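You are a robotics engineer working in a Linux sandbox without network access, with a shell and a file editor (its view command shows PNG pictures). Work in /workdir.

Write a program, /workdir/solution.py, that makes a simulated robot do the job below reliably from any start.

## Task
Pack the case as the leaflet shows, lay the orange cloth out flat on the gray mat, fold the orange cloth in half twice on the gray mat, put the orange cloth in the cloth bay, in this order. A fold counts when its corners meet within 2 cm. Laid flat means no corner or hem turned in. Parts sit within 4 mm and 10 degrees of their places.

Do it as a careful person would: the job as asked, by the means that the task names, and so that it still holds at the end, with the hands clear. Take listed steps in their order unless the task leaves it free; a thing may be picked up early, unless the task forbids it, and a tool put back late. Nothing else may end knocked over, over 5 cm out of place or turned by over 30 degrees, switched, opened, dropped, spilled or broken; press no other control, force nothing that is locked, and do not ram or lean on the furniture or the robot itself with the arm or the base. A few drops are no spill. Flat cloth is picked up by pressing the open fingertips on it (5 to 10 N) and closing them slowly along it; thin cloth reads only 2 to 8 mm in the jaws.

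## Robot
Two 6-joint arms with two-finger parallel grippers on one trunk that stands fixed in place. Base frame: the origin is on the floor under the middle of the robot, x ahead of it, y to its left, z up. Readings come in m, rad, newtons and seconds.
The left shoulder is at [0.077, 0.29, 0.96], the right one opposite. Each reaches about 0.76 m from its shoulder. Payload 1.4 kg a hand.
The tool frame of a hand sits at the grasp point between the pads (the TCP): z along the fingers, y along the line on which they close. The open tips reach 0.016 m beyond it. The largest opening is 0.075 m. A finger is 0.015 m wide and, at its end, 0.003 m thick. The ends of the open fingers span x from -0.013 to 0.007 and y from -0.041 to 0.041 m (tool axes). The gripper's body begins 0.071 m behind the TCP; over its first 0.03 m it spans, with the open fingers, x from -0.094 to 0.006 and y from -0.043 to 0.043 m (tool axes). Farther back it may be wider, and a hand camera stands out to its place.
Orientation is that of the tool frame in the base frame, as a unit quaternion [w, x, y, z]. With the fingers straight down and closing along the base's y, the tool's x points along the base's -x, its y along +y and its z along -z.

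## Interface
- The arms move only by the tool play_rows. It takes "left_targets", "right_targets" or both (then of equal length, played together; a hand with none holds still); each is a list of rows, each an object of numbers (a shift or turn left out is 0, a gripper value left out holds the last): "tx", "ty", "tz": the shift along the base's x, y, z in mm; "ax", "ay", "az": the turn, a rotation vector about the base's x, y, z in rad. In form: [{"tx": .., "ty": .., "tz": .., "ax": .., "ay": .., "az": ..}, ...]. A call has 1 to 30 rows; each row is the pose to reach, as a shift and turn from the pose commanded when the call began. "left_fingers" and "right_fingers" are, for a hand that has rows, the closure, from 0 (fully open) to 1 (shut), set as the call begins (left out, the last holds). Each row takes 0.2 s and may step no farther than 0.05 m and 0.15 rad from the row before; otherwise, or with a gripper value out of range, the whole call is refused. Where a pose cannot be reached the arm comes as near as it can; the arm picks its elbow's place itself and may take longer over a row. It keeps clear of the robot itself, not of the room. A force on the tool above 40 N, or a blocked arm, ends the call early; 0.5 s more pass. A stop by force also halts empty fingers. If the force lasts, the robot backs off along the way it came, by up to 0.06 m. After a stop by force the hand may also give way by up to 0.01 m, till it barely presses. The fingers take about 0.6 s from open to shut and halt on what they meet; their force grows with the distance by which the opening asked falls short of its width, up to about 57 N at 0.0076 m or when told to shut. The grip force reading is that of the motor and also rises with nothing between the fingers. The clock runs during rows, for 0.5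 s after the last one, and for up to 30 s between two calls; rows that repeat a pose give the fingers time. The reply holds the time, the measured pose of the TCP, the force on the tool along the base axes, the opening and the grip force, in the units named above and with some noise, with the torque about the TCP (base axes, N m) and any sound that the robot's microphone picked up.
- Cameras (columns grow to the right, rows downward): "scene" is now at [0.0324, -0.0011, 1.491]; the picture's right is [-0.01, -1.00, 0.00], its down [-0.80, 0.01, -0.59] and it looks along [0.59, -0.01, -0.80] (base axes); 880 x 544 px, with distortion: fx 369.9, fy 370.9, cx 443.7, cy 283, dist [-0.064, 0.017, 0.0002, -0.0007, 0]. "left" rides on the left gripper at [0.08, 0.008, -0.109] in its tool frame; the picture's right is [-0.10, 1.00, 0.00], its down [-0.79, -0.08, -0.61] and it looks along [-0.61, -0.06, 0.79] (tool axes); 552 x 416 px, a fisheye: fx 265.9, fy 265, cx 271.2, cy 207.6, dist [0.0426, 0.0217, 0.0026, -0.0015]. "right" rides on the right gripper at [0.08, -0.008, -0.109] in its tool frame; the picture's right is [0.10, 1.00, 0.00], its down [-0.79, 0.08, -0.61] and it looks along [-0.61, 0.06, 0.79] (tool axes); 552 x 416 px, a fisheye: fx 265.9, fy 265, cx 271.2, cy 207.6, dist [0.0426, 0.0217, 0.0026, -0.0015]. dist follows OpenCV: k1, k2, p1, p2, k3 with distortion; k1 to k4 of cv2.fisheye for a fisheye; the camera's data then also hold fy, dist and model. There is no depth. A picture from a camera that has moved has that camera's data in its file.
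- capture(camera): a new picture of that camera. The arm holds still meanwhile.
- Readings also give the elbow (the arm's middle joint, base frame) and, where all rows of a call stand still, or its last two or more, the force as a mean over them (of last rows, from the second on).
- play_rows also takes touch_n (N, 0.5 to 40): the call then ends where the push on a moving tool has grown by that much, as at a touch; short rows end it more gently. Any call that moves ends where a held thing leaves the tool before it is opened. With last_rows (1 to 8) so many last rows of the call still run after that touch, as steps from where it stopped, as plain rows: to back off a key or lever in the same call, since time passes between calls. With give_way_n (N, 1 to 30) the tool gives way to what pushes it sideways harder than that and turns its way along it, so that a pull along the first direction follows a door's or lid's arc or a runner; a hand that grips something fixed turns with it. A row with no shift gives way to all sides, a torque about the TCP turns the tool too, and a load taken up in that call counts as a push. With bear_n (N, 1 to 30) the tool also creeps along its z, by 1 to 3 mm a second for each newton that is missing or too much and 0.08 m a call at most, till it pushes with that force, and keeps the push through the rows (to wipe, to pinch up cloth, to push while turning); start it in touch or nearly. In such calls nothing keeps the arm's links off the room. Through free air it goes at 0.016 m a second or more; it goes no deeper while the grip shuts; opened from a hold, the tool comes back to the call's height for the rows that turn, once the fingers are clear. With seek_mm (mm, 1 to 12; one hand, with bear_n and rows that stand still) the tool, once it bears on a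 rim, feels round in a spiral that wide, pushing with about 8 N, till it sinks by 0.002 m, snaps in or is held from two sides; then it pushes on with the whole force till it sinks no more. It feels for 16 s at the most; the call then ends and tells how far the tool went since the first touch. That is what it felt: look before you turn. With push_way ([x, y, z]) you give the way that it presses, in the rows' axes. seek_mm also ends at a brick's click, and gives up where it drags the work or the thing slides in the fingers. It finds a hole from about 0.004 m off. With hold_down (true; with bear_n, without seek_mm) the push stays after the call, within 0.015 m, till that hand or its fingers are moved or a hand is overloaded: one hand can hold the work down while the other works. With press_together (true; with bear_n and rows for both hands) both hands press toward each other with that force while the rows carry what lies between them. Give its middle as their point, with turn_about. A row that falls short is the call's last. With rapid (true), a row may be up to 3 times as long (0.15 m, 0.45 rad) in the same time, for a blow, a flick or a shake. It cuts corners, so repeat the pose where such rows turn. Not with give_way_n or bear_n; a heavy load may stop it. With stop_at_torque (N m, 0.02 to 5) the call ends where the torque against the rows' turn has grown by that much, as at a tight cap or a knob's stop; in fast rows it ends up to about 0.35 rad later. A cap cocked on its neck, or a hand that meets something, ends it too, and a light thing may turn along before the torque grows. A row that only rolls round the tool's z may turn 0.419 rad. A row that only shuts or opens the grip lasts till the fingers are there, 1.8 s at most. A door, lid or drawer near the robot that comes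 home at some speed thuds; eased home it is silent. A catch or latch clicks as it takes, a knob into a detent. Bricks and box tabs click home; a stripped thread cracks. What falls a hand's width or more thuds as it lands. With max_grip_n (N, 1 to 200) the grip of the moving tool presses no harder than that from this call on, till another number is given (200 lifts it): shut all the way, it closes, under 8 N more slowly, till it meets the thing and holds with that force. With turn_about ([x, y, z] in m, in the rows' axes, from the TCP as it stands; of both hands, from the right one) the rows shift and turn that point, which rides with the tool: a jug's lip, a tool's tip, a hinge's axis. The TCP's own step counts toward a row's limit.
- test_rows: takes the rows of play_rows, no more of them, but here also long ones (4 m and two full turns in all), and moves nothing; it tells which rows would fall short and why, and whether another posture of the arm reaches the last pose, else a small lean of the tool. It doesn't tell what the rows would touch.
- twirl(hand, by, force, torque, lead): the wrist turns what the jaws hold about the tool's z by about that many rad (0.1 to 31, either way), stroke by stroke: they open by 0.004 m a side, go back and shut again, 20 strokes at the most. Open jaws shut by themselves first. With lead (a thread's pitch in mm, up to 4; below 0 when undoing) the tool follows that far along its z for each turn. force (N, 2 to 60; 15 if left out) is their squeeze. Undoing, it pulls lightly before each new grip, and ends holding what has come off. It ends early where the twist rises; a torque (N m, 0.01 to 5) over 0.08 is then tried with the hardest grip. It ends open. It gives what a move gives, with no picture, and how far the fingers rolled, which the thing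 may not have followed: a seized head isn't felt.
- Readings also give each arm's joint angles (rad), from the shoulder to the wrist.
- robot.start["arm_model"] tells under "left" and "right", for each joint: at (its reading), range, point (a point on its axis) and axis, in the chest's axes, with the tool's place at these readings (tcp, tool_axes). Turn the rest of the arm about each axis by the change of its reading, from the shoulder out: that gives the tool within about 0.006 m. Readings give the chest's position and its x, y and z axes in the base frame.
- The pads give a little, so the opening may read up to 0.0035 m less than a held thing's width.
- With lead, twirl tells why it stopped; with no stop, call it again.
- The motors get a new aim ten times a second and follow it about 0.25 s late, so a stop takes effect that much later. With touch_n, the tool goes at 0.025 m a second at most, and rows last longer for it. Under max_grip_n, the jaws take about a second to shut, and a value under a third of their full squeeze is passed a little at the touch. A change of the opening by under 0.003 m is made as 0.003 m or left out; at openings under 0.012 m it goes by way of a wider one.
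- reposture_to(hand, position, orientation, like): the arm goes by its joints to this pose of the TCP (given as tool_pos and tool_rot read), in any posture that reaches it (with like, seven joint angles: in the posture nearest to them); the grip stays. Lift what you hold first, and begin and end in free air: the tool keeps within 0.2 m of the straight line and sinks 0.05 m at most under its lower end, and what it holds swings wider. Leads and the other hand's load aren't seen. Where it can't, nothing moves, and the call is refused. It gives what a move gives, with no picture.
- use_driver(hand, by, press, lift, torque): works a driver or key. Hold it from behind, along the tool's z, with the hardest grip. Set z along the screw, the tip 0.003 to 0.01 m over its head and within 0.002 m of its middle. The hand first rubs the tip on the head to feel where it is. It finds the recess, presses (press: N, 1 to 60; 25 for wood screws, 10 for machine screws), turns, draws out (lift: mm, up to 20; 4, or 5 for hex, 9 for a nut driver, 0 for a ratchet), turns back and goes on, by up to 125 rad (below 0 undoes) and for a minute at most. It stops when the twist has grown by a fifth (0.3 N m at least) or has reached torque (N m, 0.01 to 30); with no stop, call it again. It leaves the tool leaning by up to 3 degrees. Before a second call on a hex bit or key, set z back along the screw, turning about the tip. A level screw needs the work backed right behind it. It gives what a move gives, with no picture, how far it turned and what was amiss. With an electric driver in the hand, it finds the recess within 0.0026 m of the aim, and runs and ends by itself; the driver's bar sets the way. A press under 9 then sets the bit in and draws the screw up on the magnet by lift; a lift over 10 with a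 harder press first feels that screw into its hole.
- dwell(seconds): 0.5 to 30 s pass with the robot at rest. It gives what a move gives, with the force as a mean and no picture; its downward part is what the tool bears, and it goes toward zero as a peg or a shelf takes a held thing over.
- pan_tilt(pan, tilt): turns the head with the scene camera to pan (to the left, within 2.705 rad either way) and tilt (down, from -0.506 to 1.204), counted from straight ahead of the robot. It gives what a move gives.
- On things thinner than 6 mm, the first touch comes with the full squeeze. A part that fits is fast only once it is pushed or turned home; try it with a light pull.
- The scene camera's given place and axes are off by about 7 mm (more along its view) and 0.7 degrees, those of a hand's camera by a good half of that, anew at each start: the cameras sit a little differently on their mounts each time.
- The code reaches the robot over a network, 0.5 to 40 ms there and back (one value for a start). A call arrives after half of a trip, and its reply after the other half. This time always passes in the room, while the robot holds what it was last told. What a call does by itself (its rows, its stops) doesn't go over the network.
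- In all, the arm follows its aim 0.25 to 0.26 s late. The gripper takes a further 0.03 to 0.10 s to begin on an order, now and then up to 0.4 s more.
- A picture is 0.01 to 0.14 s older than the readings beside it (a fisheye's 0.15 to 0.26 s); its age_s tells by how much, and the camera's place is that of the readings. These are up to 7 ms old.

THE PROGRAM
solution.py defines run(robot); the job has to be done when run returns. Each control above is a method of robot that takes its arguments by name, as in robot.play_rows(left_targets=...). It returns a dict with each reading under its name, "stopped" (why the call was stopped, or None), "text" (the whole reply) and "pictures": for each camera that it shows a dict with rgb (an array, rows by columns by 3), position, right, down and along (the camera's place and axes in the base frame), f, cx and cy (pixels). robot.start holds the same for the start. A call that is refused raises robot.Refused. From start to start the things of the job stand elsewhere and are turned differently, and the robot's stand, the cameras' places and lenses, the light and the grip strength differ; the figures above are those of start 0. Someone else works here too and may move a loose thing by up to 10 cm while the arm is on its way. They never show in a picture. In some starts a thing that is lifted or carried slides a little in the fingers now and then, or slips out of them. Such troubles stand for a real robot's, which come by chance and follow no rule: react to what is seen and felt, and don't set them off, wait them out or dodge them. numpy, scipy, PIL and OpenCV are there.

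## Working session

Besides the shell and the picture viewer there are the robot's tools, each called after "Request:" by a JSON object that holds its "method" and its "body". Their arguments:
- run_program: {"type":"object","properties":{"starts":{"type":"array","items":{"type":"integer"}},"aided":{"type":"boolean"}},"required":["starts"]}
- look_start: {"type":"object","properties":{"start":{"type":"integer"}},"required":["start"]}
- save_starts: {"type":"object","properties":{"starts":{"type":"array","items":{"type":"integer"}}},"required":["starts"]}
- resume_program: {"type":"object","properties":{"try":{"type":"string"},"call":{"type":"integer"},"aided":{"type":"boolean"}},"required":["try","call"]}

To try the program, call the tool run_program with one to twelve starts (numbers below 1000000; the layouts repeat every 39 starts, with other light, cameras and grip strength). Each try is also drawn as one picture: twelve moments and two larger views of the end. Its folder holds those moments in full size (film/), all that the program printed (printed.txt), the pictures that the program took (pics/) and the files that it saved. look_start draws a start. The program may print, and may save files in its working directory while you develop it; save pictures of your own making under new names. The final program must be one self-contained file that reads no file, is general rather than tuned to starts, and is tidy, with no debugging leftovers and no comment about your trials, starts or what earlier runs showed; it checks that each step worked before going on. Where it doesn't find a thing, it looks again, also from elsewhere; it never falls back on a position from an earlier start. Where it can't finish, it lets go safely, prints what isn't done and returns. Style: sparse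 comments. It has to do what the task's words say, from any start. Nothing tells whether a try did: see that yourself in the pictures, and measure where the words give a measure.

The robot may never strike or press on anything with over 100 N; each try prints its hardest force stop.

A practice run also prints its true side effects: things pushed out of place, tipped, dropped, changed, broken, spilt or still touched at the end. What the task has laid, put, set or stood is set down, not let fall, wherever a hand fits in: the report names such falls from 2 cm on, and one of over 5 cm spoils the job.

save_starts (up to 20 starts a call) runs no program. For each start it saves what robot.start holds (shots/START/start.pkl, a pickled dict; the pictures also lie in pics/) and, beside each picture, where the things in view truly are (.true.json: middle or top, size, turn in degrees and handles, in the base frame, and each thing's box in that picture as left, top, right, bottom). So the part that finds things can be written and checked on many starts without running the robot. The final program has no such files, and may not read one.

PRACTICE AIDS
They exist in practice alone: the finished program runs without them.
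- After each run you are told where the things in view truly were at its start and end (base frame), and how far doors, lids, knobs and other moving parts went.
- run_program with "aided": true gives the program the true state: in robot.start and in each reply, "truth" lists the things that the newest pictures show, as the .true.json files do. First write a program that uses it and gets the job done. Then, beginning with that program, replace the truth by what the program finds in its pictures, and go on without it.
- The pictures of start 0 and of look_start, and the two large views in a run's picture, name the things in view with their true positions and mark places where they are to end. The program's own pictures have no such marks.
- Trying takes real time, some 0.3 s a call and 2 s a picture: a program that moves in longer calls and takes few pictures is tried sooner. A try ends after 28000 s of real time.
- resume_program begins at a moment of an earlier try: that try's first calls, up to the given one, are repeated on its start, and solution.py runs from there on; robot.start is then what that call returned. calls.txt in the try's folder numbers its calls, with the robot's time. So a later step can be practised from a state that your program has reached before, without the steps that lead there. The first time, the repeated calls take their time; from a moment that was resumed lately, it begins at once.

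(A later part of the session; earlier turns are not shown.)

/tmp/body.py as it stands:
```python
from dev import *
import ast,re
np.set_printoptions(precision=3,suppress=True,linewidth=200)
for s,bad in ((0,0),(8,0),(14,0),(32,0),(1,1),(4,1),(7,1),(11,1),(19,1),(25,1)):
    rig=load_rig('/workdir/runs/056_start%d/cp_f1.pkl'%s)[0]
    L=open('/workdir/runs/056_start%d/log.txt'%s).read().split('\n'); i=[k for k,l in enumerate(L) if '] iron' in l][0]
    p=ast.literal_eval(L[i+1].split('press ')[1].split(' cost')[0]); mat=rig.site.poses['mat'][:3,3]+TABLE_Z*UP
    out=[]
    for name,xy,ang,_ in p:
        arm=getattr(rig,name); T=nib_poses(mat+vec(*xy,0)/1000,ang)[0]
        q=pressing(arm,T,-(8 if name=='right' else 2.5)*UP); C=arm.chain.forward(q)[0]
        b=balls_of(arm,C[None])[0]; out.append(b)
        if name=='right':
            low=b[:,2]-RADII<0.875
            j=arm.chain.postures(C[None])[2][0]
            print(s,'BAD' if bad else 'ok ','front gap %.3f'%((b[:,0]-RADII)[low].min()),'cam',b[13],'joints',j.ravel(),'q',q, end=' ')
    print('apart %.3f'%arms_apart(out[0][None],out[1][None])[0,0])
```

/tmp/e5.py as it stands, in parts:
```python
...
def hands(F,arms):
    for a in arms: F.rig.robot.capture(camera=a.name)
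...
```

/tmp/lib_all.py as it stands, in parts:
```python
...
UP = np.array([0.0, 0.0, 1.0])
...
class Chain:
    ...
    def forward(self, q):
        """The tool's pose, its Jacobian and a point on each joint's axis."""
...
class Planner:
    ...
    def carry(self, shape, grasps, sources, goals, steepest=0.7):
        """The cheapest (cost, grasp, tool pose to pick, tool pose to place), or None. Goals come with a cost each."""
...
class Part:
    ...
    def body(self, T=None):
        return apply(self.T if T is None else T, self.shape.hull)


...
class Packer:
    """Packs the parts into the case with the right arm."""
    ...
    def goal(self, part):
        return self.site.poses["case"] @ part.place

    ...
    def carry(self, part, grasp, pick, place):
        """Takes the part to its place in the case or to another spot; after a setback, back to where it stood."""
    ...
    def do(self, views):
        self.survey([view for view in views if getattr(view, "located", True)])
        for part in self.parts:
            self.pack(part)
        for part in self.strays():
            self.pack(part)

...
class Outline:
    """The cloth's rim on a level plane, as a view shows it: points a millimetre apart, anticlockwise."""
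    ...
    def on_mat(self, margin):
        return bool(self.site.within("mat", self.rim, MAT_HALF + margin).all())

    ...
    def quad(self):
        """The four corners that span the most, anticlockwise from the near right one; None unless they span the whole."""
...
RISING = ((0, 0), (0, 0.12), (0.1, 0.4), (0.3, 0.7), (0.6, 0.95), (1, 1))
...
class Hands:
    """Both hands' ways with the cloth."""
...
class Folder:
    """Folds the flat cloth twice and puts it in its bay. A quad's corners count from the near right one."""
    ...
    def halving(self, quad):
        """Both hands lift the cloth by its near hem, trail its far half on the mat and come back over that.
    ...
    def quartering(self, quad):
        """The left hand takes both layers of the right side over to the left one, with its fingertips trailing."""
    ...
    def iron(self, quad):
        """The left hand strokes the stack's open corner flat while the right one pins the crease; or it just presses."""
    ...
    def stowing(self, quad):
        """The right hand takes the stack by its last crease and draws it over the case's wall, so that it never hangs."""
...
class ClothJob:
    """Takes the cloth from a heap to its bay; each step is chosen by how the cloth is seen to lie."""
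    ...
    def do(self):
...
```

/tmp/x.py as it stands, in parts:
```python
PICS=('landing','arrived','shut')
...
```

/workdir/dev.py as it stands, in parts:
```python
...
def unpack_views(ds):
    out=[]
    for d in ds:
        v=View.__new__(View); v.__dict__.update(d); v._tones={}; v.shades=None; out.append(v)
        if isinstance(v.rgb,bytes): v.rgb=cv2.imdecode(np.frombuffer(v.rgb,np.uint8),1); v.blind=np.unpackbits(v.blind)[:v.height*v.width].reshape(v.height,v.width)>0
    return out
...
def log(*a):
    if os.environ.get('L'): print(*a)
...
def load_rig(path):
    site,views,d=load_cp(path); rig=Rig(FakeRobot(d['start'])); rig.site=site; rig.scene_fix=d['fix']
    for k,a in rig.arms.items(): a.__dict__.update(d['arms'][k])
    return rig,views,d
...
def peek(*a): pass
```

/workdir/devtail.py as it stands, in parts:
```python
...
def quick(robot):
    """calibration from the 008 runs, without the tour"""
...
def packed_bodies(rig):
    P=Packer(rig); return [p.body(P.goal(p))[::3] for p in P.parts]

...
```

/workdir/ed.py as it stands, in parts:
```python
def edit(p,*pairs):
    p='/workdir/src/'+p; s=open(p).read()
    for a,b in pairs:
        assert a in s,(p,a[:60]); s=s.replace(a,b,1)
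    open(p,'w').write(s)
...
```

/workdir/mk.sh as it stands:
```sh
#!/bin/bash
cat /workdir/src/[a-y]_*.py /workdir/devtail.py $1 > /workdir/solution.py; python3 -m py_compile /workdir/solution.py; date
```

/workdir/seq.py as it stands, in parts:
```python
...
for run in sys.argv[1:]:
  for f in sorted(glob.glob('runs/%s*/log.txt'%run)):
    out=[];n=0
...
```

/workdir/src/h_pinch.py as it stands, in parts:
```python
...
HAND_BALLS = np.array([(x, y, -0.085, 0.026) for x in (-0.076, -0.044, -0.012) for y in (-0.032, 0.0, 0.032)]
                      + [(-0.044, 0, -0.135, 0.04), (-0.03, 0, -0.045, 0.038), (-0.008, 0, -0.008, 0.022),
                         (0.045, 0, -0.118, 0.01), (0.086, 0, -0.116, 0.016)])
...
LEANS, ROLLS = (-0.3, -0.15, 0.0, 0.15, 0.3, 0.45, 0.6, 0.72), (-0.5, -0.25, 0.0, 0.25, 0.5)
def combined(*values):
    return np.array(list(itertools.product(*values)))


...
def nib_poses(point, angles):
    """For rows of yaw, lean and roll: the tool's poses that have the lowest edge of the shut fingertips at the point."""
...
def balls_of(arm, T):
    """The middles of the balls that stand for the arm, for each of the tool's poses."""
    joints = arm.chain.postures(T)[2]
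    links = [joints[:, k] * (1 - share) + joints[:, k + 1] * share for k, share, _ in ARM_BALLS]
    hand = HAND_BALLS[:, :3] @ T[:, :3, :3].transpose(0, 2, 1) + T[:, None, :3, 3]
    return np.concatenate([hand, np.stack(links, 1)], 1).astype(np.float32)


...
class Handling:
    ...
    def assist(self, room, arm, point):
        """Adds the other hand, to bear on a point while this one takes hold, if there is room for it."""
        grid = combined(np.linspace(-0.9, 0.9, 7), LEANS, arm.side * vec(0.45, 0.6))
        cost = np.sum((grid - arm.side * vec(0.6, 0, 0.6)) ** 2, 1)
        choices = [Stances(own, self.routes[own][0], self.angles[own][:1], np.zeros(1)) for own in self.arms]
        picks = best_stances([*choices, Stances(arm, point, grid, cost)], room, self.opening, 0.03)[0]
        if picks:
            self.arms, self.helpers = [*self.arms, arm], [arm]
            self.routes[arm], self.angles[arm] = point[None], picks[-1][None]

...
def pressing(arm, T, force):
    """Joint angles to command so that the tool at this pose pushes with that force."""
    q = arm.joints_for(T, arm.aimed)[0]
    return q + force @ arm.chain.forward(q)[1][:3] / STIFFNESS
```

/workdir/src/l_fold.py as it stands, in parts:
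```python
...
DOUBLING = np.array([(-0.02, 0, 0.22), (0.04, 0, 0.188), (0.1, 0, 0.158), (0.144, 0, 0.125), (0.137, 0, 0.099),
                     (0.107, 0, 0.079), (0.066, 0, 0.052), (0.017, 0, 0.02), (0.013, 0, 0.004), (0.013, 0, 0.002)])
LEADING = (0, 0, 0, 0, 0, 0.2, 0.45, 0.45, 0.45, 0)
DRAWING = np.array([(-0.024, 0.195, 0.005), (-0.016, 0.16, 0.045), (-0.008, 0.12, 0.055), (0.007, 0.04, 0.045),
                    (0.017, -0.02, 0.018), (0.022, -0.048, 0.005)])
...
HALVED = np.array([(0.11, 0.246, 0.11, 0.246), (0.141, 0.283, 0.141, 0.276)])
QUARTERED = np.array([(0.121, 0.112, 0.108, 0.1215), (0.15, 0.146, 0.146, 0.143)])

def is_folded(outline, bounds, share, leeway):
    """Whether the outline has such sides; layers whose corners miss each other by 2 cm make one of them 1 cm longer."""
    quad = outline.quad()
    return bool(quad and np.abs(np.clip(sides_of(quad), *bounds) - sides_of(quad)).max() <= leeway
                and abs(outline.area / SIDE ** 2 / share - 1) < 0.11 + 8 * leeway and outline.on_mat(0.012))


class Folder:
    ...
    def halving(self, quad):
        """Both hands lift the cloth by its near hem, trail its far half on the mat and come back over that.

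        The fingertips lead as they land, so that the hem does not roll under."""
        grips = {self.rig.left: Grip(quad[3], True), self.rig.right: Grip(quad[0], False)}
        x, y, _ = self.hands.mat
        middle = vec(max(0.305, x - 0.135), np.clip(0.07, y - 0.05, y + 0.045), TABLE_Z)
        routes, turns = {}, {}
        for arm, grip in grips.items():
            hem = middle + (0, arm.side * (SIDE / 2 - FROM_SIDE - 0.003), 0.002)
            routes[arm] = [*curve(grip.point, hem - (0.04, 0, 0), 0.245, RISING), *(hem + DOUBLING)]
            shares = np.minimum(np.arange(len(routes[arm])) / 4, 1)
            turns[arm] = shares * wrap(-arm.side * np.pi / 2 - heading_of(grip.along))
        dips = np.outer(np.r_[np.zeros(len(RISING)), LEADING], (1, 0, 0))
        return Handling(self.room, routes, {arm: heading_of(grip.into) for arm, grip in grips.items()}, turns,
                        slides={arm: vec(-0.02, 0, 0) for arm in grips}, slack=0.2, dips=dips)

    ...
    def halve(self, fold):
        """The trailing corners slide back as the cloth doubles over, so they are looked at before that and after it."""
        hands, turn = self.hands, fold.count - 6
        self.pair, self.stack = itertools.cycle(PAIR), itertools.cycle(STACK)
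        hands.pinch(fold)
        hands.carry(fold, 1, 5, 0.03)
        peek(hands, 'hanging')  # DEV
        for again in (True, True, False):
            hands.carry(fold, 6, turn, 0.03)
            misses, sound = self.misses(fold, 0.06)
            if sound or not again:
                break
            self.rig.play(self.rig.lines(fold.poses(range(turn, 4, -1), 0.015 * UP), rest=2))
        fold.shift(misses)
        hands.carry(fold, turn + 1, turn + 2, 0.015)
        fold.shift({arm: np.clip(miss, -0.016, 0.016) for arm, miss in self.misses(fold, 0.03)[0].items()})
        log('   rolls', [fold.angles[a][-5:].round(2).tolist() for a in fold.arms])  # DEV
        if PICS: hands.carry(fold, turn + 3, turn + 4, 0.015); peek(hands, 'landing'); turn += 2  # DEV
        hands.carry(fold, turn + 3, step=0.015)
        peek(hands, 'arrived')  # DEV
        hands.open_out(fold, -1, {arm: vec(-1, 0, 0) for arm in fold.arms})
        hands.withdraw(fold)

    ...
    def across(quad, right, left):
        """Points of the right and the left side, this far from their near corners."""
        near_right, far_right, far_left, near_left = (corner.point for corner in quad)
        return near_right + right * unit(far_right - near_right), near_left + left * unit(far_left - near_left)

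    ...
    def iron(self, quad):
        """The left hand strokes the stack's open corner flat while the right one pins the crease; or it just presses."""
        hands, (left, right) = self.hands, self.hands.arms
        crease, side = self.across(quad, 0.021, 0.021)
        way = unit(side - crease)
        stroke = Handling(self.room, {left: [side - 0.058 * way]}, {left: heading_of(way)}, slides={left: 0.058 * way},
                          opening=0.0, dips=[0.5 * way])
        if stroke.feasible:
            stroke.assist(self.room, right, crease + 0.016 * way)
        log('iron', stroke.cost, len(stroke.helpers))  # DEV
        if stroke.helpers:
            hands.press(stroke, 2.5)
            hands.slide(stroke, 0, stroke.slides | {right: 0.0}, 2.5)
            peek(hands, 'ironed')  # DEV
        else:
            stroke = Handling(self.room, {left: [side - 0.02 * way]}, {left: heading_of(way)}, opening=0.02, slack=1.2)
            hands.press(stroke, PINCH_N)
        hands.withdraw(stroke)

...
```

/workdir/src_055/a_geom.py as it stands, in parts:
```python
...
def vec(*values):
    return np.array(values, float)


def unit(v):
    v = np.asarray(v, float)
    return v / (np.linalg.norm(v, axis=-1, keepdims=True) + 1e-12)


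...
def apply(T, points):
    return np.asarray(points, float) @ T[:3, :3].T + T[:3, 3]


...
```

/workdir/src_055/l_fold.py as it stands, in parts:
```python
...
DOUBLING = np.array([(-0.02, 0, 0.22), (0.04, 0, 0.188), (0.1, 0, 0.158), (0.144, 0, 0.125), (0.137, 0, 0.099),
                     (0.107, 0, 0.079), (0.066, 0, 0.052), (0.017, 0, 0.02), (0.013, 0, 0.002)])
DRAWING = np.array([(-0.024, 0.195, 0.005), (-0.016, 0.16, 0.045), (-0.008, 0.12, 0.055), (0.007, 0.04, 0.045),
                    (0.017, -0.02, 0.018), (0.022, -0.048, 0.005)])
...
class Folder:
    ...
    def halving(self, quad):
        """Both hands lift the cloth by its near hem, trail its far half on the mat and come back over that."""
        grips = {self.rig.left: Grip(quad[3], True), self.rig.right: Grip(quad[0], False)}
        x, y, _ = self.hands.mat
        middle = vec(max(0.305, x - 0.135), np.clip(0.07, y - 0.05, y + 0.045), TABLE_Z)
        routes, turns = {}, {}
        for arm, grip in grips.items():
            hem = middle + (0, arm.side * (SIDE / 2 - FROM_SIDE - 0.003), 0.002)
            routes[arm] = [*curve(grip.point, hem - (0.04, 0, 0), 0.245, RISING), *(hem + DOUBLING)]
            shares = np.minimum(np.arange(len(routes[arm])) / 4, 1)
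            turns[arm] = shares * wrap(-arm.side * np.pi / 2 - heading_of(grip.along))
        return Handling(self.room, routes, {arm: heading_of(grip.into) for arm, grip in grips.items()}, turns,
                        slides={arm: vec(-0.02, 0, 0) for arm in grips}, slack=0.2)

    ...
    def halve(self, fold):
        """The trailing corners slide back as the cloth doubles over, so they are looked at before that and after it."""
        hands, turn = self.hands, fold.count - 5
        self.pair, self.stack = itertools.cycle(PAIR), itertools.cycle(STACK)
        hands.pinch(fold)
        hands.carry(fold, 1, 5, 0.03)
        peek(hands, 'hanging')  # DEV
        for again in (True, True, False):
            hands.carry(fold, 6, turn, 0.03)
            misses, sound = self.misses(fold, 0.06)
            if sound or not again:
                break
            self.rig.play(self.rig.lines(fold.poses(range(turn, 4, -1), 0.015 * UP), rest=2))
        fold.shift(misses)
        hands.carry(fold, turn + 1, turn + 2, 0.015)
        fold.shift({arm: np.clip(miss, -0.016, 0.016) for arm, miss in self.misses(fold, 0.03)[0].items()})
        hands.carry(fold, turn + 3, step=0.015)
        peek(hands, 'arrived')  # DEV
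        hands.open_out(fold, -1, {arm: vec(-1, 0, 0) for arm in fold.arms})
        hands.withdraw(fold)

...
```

```bash
cd /workdir && cat > e_tmp.py <<'E'
from ed import *
edit('l_fold.py',
("(0.017, 0, 0.02), (0.013, 0, 0.004), (0.013, 0, 0.002)])\nLEADING = (0, 0, 0, 0, 0, 0.2, 0.45, 0.45, 0.45, 0)\n","(0.017, 0, 0.02), (0.013, 0, 0.002)])\n"),
("""come back over that.

        The fingertips lead as they land, so that the hem does not roll under.\"\"\"""","come back over that.\"\"\""),
("        dips = np.outer(np.r_[np.zeros(len(RISING)), LEADING], (1, 0, 0))\n",""),
("for arm in grips}, slack=0.2, dips=dips)","for arm in grips}, slack=0.2)"),
("fold.count - 6","fold.count - 5"),
("        log('   rolls', [fold.angles[a][-5:].round(2).tolist() for a in fold.arms])  # DEV\n",""),
("        if PICS: hands.carry(fold, turn + 3, turn + 4, 0.015); peek(hands, 'landing'); turn += 2  # DEV\n",""),
("QUARTERED = np.array([(0.121, 0.112, 0.108, 0.1215), (0.15, 0.146, 0.146, 0.143)])","QUARTERED = np.array([(0.121, 0.104, 0.104, 0.12), (0.15, 0.146, 0.146, 0.143)])"),
("outline.on_mat(0.012))","outline.on_mat(0.025))"),
("max(0.305, x - 0.135)","max(0.32, x - 0.12)"),
("crease, side = self.across(quad, 0.021, 0.021)\n        way = unit(side - crease)","crease, side = self.across(quad, 0.03, 0.021)\n        way = unit(quad[3].point - quad[0].point)"),
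)
edit('h_pinch.py',
("""        grid = combined(np.linspace(-0.9, 0.9, 7), LEANS, arm.side * vec(0.45, 0.6))
""","""        grid = combined(np.linspace(-1.2, 1.2, 9), LEANS, arm.side * vec(0.45, 0.6))
        # The pose commanded for pressing lies nearer to the trunk, and is refused if the camera would touch that.
        grid = grid[apply(nib_poses(point, grid), HAND_BALLS[-1, :3])[:, 0] > 0.226]
"""))
E
python3 e_tmp.py; grep -n "^def apply" -A3 src/a_geom.py; cat >> /tmp/body.py <<'E'
    arm=rig.right; T=nib_poses(mat+vec(*p[1][1],0)/1000,p[1][2]); print('    true cam',balls_of(arm,T)[0,13])
E
./py.sh /tmp/body.py | grep -o "^[0-9]* [oB].. .*cam \[[0-9. ]*\] j\|true cam.*" | paste - - ; cat /tmp/plan.py
```

```text
62:def apply(T, points):
63-    return np.asarray(points, float) @ T[:3, :3].T + T[:3, 3]
64-
65-
0 ok  front gap 0.185 cam [0.201 0.101 0.847] j	true cam [0.208 0.107 0.87 ]
8 ok  front gap 0.186 cam [0.202 0.134 0.841] j	true cam [0.206 0.149 0.87 ]
14 ok  front gap 0.200 cam [0.216 0.053 0.85 ] j	true cam [0.215 0.064 0.87 ]
32 ok  front gap 0.186 cam [0.202 0.052 0.829] j	true cam [0.209 0.068 0.86 ]
1 BAD front gap 0.175 cam [0.191 0.059 0.846] j	true cam [0.206 0.069 0.87 ]
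4 BAD front gap 0.176 cam [0.192 0.087 0.835] j	true cam [0.209 0.079 0.86 ]
7 BAD front gap 0.165 cam [0.181 0.074 0.841] j	true cam [0.206 0.09  0.87 ]
11 BAD front gap 0.174 cam [0.19  0.015 0.853] j	true cam [0.215 0.018 0.87 ]
19 BAD front gap 0.173 cam [0.189 0.103 0.84 ] j	true cam [0.212 0.105 0.87 ]
25 BAD front gap 0.151 cam [0.167 0.029 0.85 ] j	true cam [0.207 0.063 0.87 ]
from dev import *
import pickle,glob,re,time
class R:  # stub
    pass
for f in sorted(glob.glob('/workdir/runs/054_start*/cp_flat.pkl'))[:12]:
    d=f[:-11]; V=pickle.load(open(d+'views.pkl','rb')); out=d[14:]
    for name in ('flat','f2'):
        if not os.path.exists(d+'cp_%s.pkl'%name): continue
        rig=load_rig(d+'cp_%s.pkl'%name)[0]; n=pickle.load(open(d+'cp_%s.pkl'%name,'rb'))[0]
        k=max(k for k in V if k!='site' and k<=n and V[k]['width']>800); q=Outline(unpack_views([V[k]])[0],rig.site).quad()
        H=Hands(rig,[p.body(P.goal(p))[::3] for P in [Packer(rig)] for p in P.parts]); F=Folder(H)
        if name=='flat':
            h=F.halving(q); out+=' cost %.1f '%h.cost+(str([h.angles[a][-4:,2].round(2).tolist() for a in h.arms]) if h.feasible else '')
        else:
            got=[]; H.press=lambda s,n:got.append(s); H.slide=lambda *a:0; H.withdraw=lambda *a:0; F.iron(q); s=got[0]
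            out+=' iron %.1f %s'%(s.cost,[s.angles[a][0].round(2).tolist() for a in s.arms] if s.feasible else '')
    print(out)
```

```bash
cd /workdir && cat > e_tmp.py <<'E'
from ed import *
edit('h_pinch.py',
("""        grid = grid[apply(nib_poses(point, grid), HAND_BALLS[-1, :3])[:, 0] > 0.226]
""","""        commanded = (arm.chain.forward(pressing(arm, T, -8 * UP))[0] for T in nib_poses(point, grid))
        grid = grid[[apply(T, HAND_BALLS[-1, :3])[0] > 0.205 for T in commanded]]
"""))
E
python3 e_tmp.py; cat > /tmp/plan.py <<'E'
from dev import *
import pickle,glob,re,time
for f in sorted(glob.glob('/workdir/runs/054_start*/cp_flat.pkl'))+sorted(glob.glob('/workdir/runs/056_start*/cp_flat.pkl')):
    d=f[:-11]; V=pickle.load(open(d+'views.pkl','rb')); out=d[14:]
    for name in ('flat','f1','f2'):
        if not os.path.exists(d+'cp_%s.pkl'%name): continue
        rig=load_rig(d+'cp_%s.pkl'%name)[0]; n=pickle.load(open(d+'cp_%s.pkl'%name,'rb'))[0]
        k=max(k for k in V if k!='site' and k<=n and V[k]['width']>800); q=Outline(unpack_views([V[k]])[0],rig.site).quad()
        H=Hands(rig,[p.body(P.goal(p))[::3] for P in [Packer(rig)] for p in P.parts]); F=Folder(H)
        if name!='flat':
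            for c in q: c.point=c.point+(0.015,0,0)
        if name=='flat':
            h=F.halving(q); out+=' cost %.1f '%h.cost+(str([h.angles[a][-5:,1].max().round(2) for a in h.arms]) if h.feasible else '')
        elif name=='f1': out+=' q %.2f'%F.quartering(q).cost
        else:
            t=time.time(); got=[]; H.press=lambda s,n:got.append(s); H.slide=lambda *a:0; H.withdraw=lambda *a:0; F.iron(q); s=got[0]
            out+=' iron %.1f %s'%(s.cost,[s.angles[a][0].round(2).tolist() for a in s.arms] if s.feasible else '')
            s=F.stowing(q); out+=' stow %.2f'%s.cost
            if s.feasible: s.assist(H.room,rig.left,s.corner); out+=' %s'%[s.angles[a][0].round(2).tolist() for a in s.arms]
            out+=' %.1fs'%(time.time()-t)
    print(out.replace('np.float64',''))
E
./py.sh /tmp/plan.py
```

```text
054_start52/ cost 0.2 [(0.15), (0.15)] q 0.02 iron 0.0 [[0.03, 0.0, 0.5], [-0.6, 0.0, -0.6]] stow 0.17 [[0.05, 0.3, 0.0], [0.6, -0.15, 0.6]] 2.5s
054_start53/ cost 0.2 [(0.15), (0.15)] q 0.02 iron 0.0 [[0.06, 0.0, 0.5], [-0.6, -0.15, -0.6]] stow 0.17 [[0.09, 0.3, 0.0], [0.6, -0.15, 0.6]] 2.6s
054_start54/ cost 0.2 [(0.0), (0.15)] q 0.02 iron 0.0 [[0.13, -0.15, 0.5], [-0.6, -0.15, -0.45]] stow 0.33 [[0.16, 0.45, 0.0], [0.3, -0.3, 0.6]] 3.2s
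054_start55/ cost 0.2 [(0.15), (0.15)] q 0.02 iron 0.0 [[0.14, -0.15, 0.5], [-0.6, -0.3, -0.6]] stow 0.17 [[0.12, 0.3, 0.0], [0.6, -0.3, 0.6]] 2.3s
054_start56/ cost 0.2 [(0.15), (0.15)] q 0.02 iron 0.0 [[0.11, -0.15, 0.5], [-0.6, -0.15, -0.45]] stow 0.17 [[0.16, 0.3, 0.0], [0.6, -0.3, 0.6]] 2.5s
054_start57/ cost 0.2 [(0.15), (0.15)] q 0.02 iron 0.0 [[0.01, 0.0, 0.5], [-0.6, -0.15, -0.6]] stow 0.17 [[0.01, 0.3, 0.0], [0.6, -0.15, 0.6]] 4.1s
054_start58/ cost 0.2 [(0.0), (0.3)] q 0.02 iron 0.0 [[0.16, 0.0, 0.5], [-0.6, -0.3, -0.6]] stow 0.36 [[0.12, 0.45, 0.0], [0.9, -0.3, 0.6]] 4.2s
054_start59/ cost 0.2 [(0.15), (0.15)] q 0.02 iron 0.0 [[-0.05, 0.0, 0.5], [-0.6, -0.15, -0.6]] stow 0.07 [[-0.07, 0.15, 0.0], [0.6, 0.0, 0.6]] 4.4s
054_start60/ cost 0.2 [(0.15), (0.15)] q 0.02 iron 0.0 [[-0.06, 0.0, 0.5], [-0.6, 0.0, -0.6]] stow 0.17 [[-0.04, 0.3, 0.0], [0.6, 0.0, 0.6]] 2.7s
054_start61/ cost 0.3 [(0.15), (0.15)] q 0.02 iron 0.0 [[0.04, 0.0, 0.5], [-0.6, 0.0, -0.6]] stow 0.17 [[0.06, 0.3, 0.0], [0.6, -0.15, 0.6]] 2.4s
054_start62/ cost 0.2 [(0.0), (0.15)] q 0.02 iron 0.0 [[0.08, 0.0, 0.5], [-0.6, -0.15, -0.6]] stow 0.17 [[0.07, 0.3, 0.0], [0.6, -0.15, 0.6]] 2.7s
056_start0/ cost 0.2 [(0.0), (0.15)] q 0.02
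056_start1/ cost 0.2 [(0.15), (0.15)] q 0.02 iron 0.0 [[0.03, 0.0, 0.5], [-0.6, -0.3, -0.6]] stow 0.17 [[0.02, 0.3, 0.0], [0.6, -0.15, 0.6]] 2.6s
056_start11/ cost 0.2 [(0.15), (0.15)] q 0.02 iron 0.0 [[0.13, 0.0, 0.5], [-0.6, -0.3, -0.6]] stow 0.07 [[0.14, 0.15, 0.0], [0.6, -0.3, 0.6]] 3.7s
056_start14/ cost 0.2 [(0.15), (0.15)] q 0.02
056_start19/ cost 0.2 [(0.15), (0.15)] q 0.02 iron 0.0 [[0.07, 0.0, 0.5], [-0.6, -0.15, -0.45]] stow 0.28 [[0.08, 0.3, 0.0], [0.6, -0.15, 0.6]] 2.6s
056_start25/ cost 0.2 [(0.15), (0.15)] q 0.02 iron 0.0 [[0.17, -0.15, 0.5], [-0.6, -0.3, -0.45]] stow 0.33 [[0.18, 0.45, 0.0], [0.9, -0.3, 0.45]] 2.6s
056_start32/ cost 0.2 [(0.15), (0.15)] q 0.02 iron 0.0 [[0.07, 0.0, 0.5], [-0.6, -0.15, -0.6]] stow 0.08 [[0.07, 0.15, 0.0], [0.6, -0.3, 0.6]] 4.7s
056_start4/ cost 0.2 [(0.15), (0.15)] q 0.02
056_start7/ cost 0.2 [(0.15), (0.15)] q 0.02 iron 0.0 [[0.02, 0.0, 0.5], [-0.6, -0.3, -0.6]] stow 0.17 [[0.01, 0.3, 0.0], [0.6, -0.15, 0.6]] 2.6s
056_start8/ cost 0.2 [(0.0), (0.3)] q 0.02
```

```bash
cd /workdir && for f in runs/05[12346]_start*/log.txt; do awk -v f=$f '/checkpoint f2/{s=1;p=0} s&&!p&&/press \[/{match($0,/\], \[[^]]*\]/); a=substr($0,RSTART+3,RLENGTH-3); p=1} s&&/  shut right/{split(a,b,","); printf "%s %s %s@%d %s\n", b[2], a, $(NF-1)*1000, $NF, f; s=0}' $f; done | sort -n | sed 's#runs/##;s#/log.txt##' | grep -v 051_
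```

```text
 0.0 [-0.0, 0.0, -0.16] 2.2@58 053_start11
 0.0 [-0.0, 0.0, -0.18] 2.2@57 052_start11
 0.0 [0.15, 0.0, -0.16] 2.2@57 056_start11
 0.15 [-0.0, 0.15, -0.16] 2.3@11 054_start57
 0.15 [-0.0, 0.15, -0.16] 2.7@15 053_start32
 0.15 [-0.06, 0.15, -0.16] 2.4@50 053_start35
 0.15 [-0.08, 0.15, -0.16] 1.5@52 054_start59
 0.15 [0.01, 0.15, -0.16] 7.5@23 056_start7
 0.15 [0.02, 0.15, -0.16] 2.9@11 056_start1
 0.15 [0.03, 0.15, -0.18] 2.3@20 052_start6
 0.15 [0.04, 0.15, -0.16] 7.8@24 054_start52
 0.15 [0.05, 0.15, -0.16] 1.6@58 056_start25
 0.15 [0.06, 0.15, -0.16] 2.2@56 053_start1
 0.15 [0.06, 0.15, -0.16] 8.2@28 054_start61
 0.15 [0.07, 0.15, -0.16] 3.1@13 056_start32
 0.15 [0.07, 0.15, -0.18] 2.7@12 052_start9
 0.15 [0.09, 0.15, -0.16] 7.4@40 054_start53
 0.15 [0.1, 0.15, -0.16] 2.2@56 053_start1
 0.15 [0.11, 0.15, -0.18] 2.9@19 052_start3
 0.15 [0.12, 0.15, -0.18] 7.4@40 052_start25
 0.15 [0.14, 0.15, -0.18] 7.6@39 052_start12
 0.3 [-0.03, 0.3, -0.16] 7.2@30 054_start60
 0.3 [0.01, 0.3, -0.16] 2@56 053_start4
 0.3 [0.05, 0.3, -0.15] 1.6@58 056_start25
 0.3 [0.07, 0.3, -0.16] 1.7@50 054_start62
 0.3 [0.08, 0.3, -0.16] 7@26 056_start19
 0.3 [0.11, 0.3, -0.1] 1.6@59 056_start25
 0.3 [0.12, 0.3, -0.16] 8.3@25 054_start58
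 0.3 [0.13, 0.3, -0.16] 2.1@55 054_start55
 0.3 [0.13, 0.3, -0.18] 2.1@55 052_start13
 0.3 [0.14, 0.3, -0.16] 3.2@6 054_start56
 0.3 [0.16, 0.3, -0.16] 2.1@51 054_start54
 0.3 [0.16, 0.3, -0.16] 8.1@22 053_start19
 0.3 [0.16, 0.3, -0.18] 7.1@30 052_start15
 0.3 [0.18, 0.3, -0.07] 2@59 056_start25
 0.3 [0.21, 0.3, -0.16] 2.1@57 053_start7
 0.45 [0.05, 0.45, -0.16] 2@53 053_start8
```

```bash
cd /workdir && cat > /tmp/x.py <<'E'
PICS=('arrived','shut')
LIMIT=400
def experiment(robot):
    rig=quick(robot); ClothJob(rig,packed_bodies(rig)).do(); log('DONE')
E
./mk.sh /tmp/x.py
```

```text
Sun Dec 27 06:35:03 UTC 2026
```

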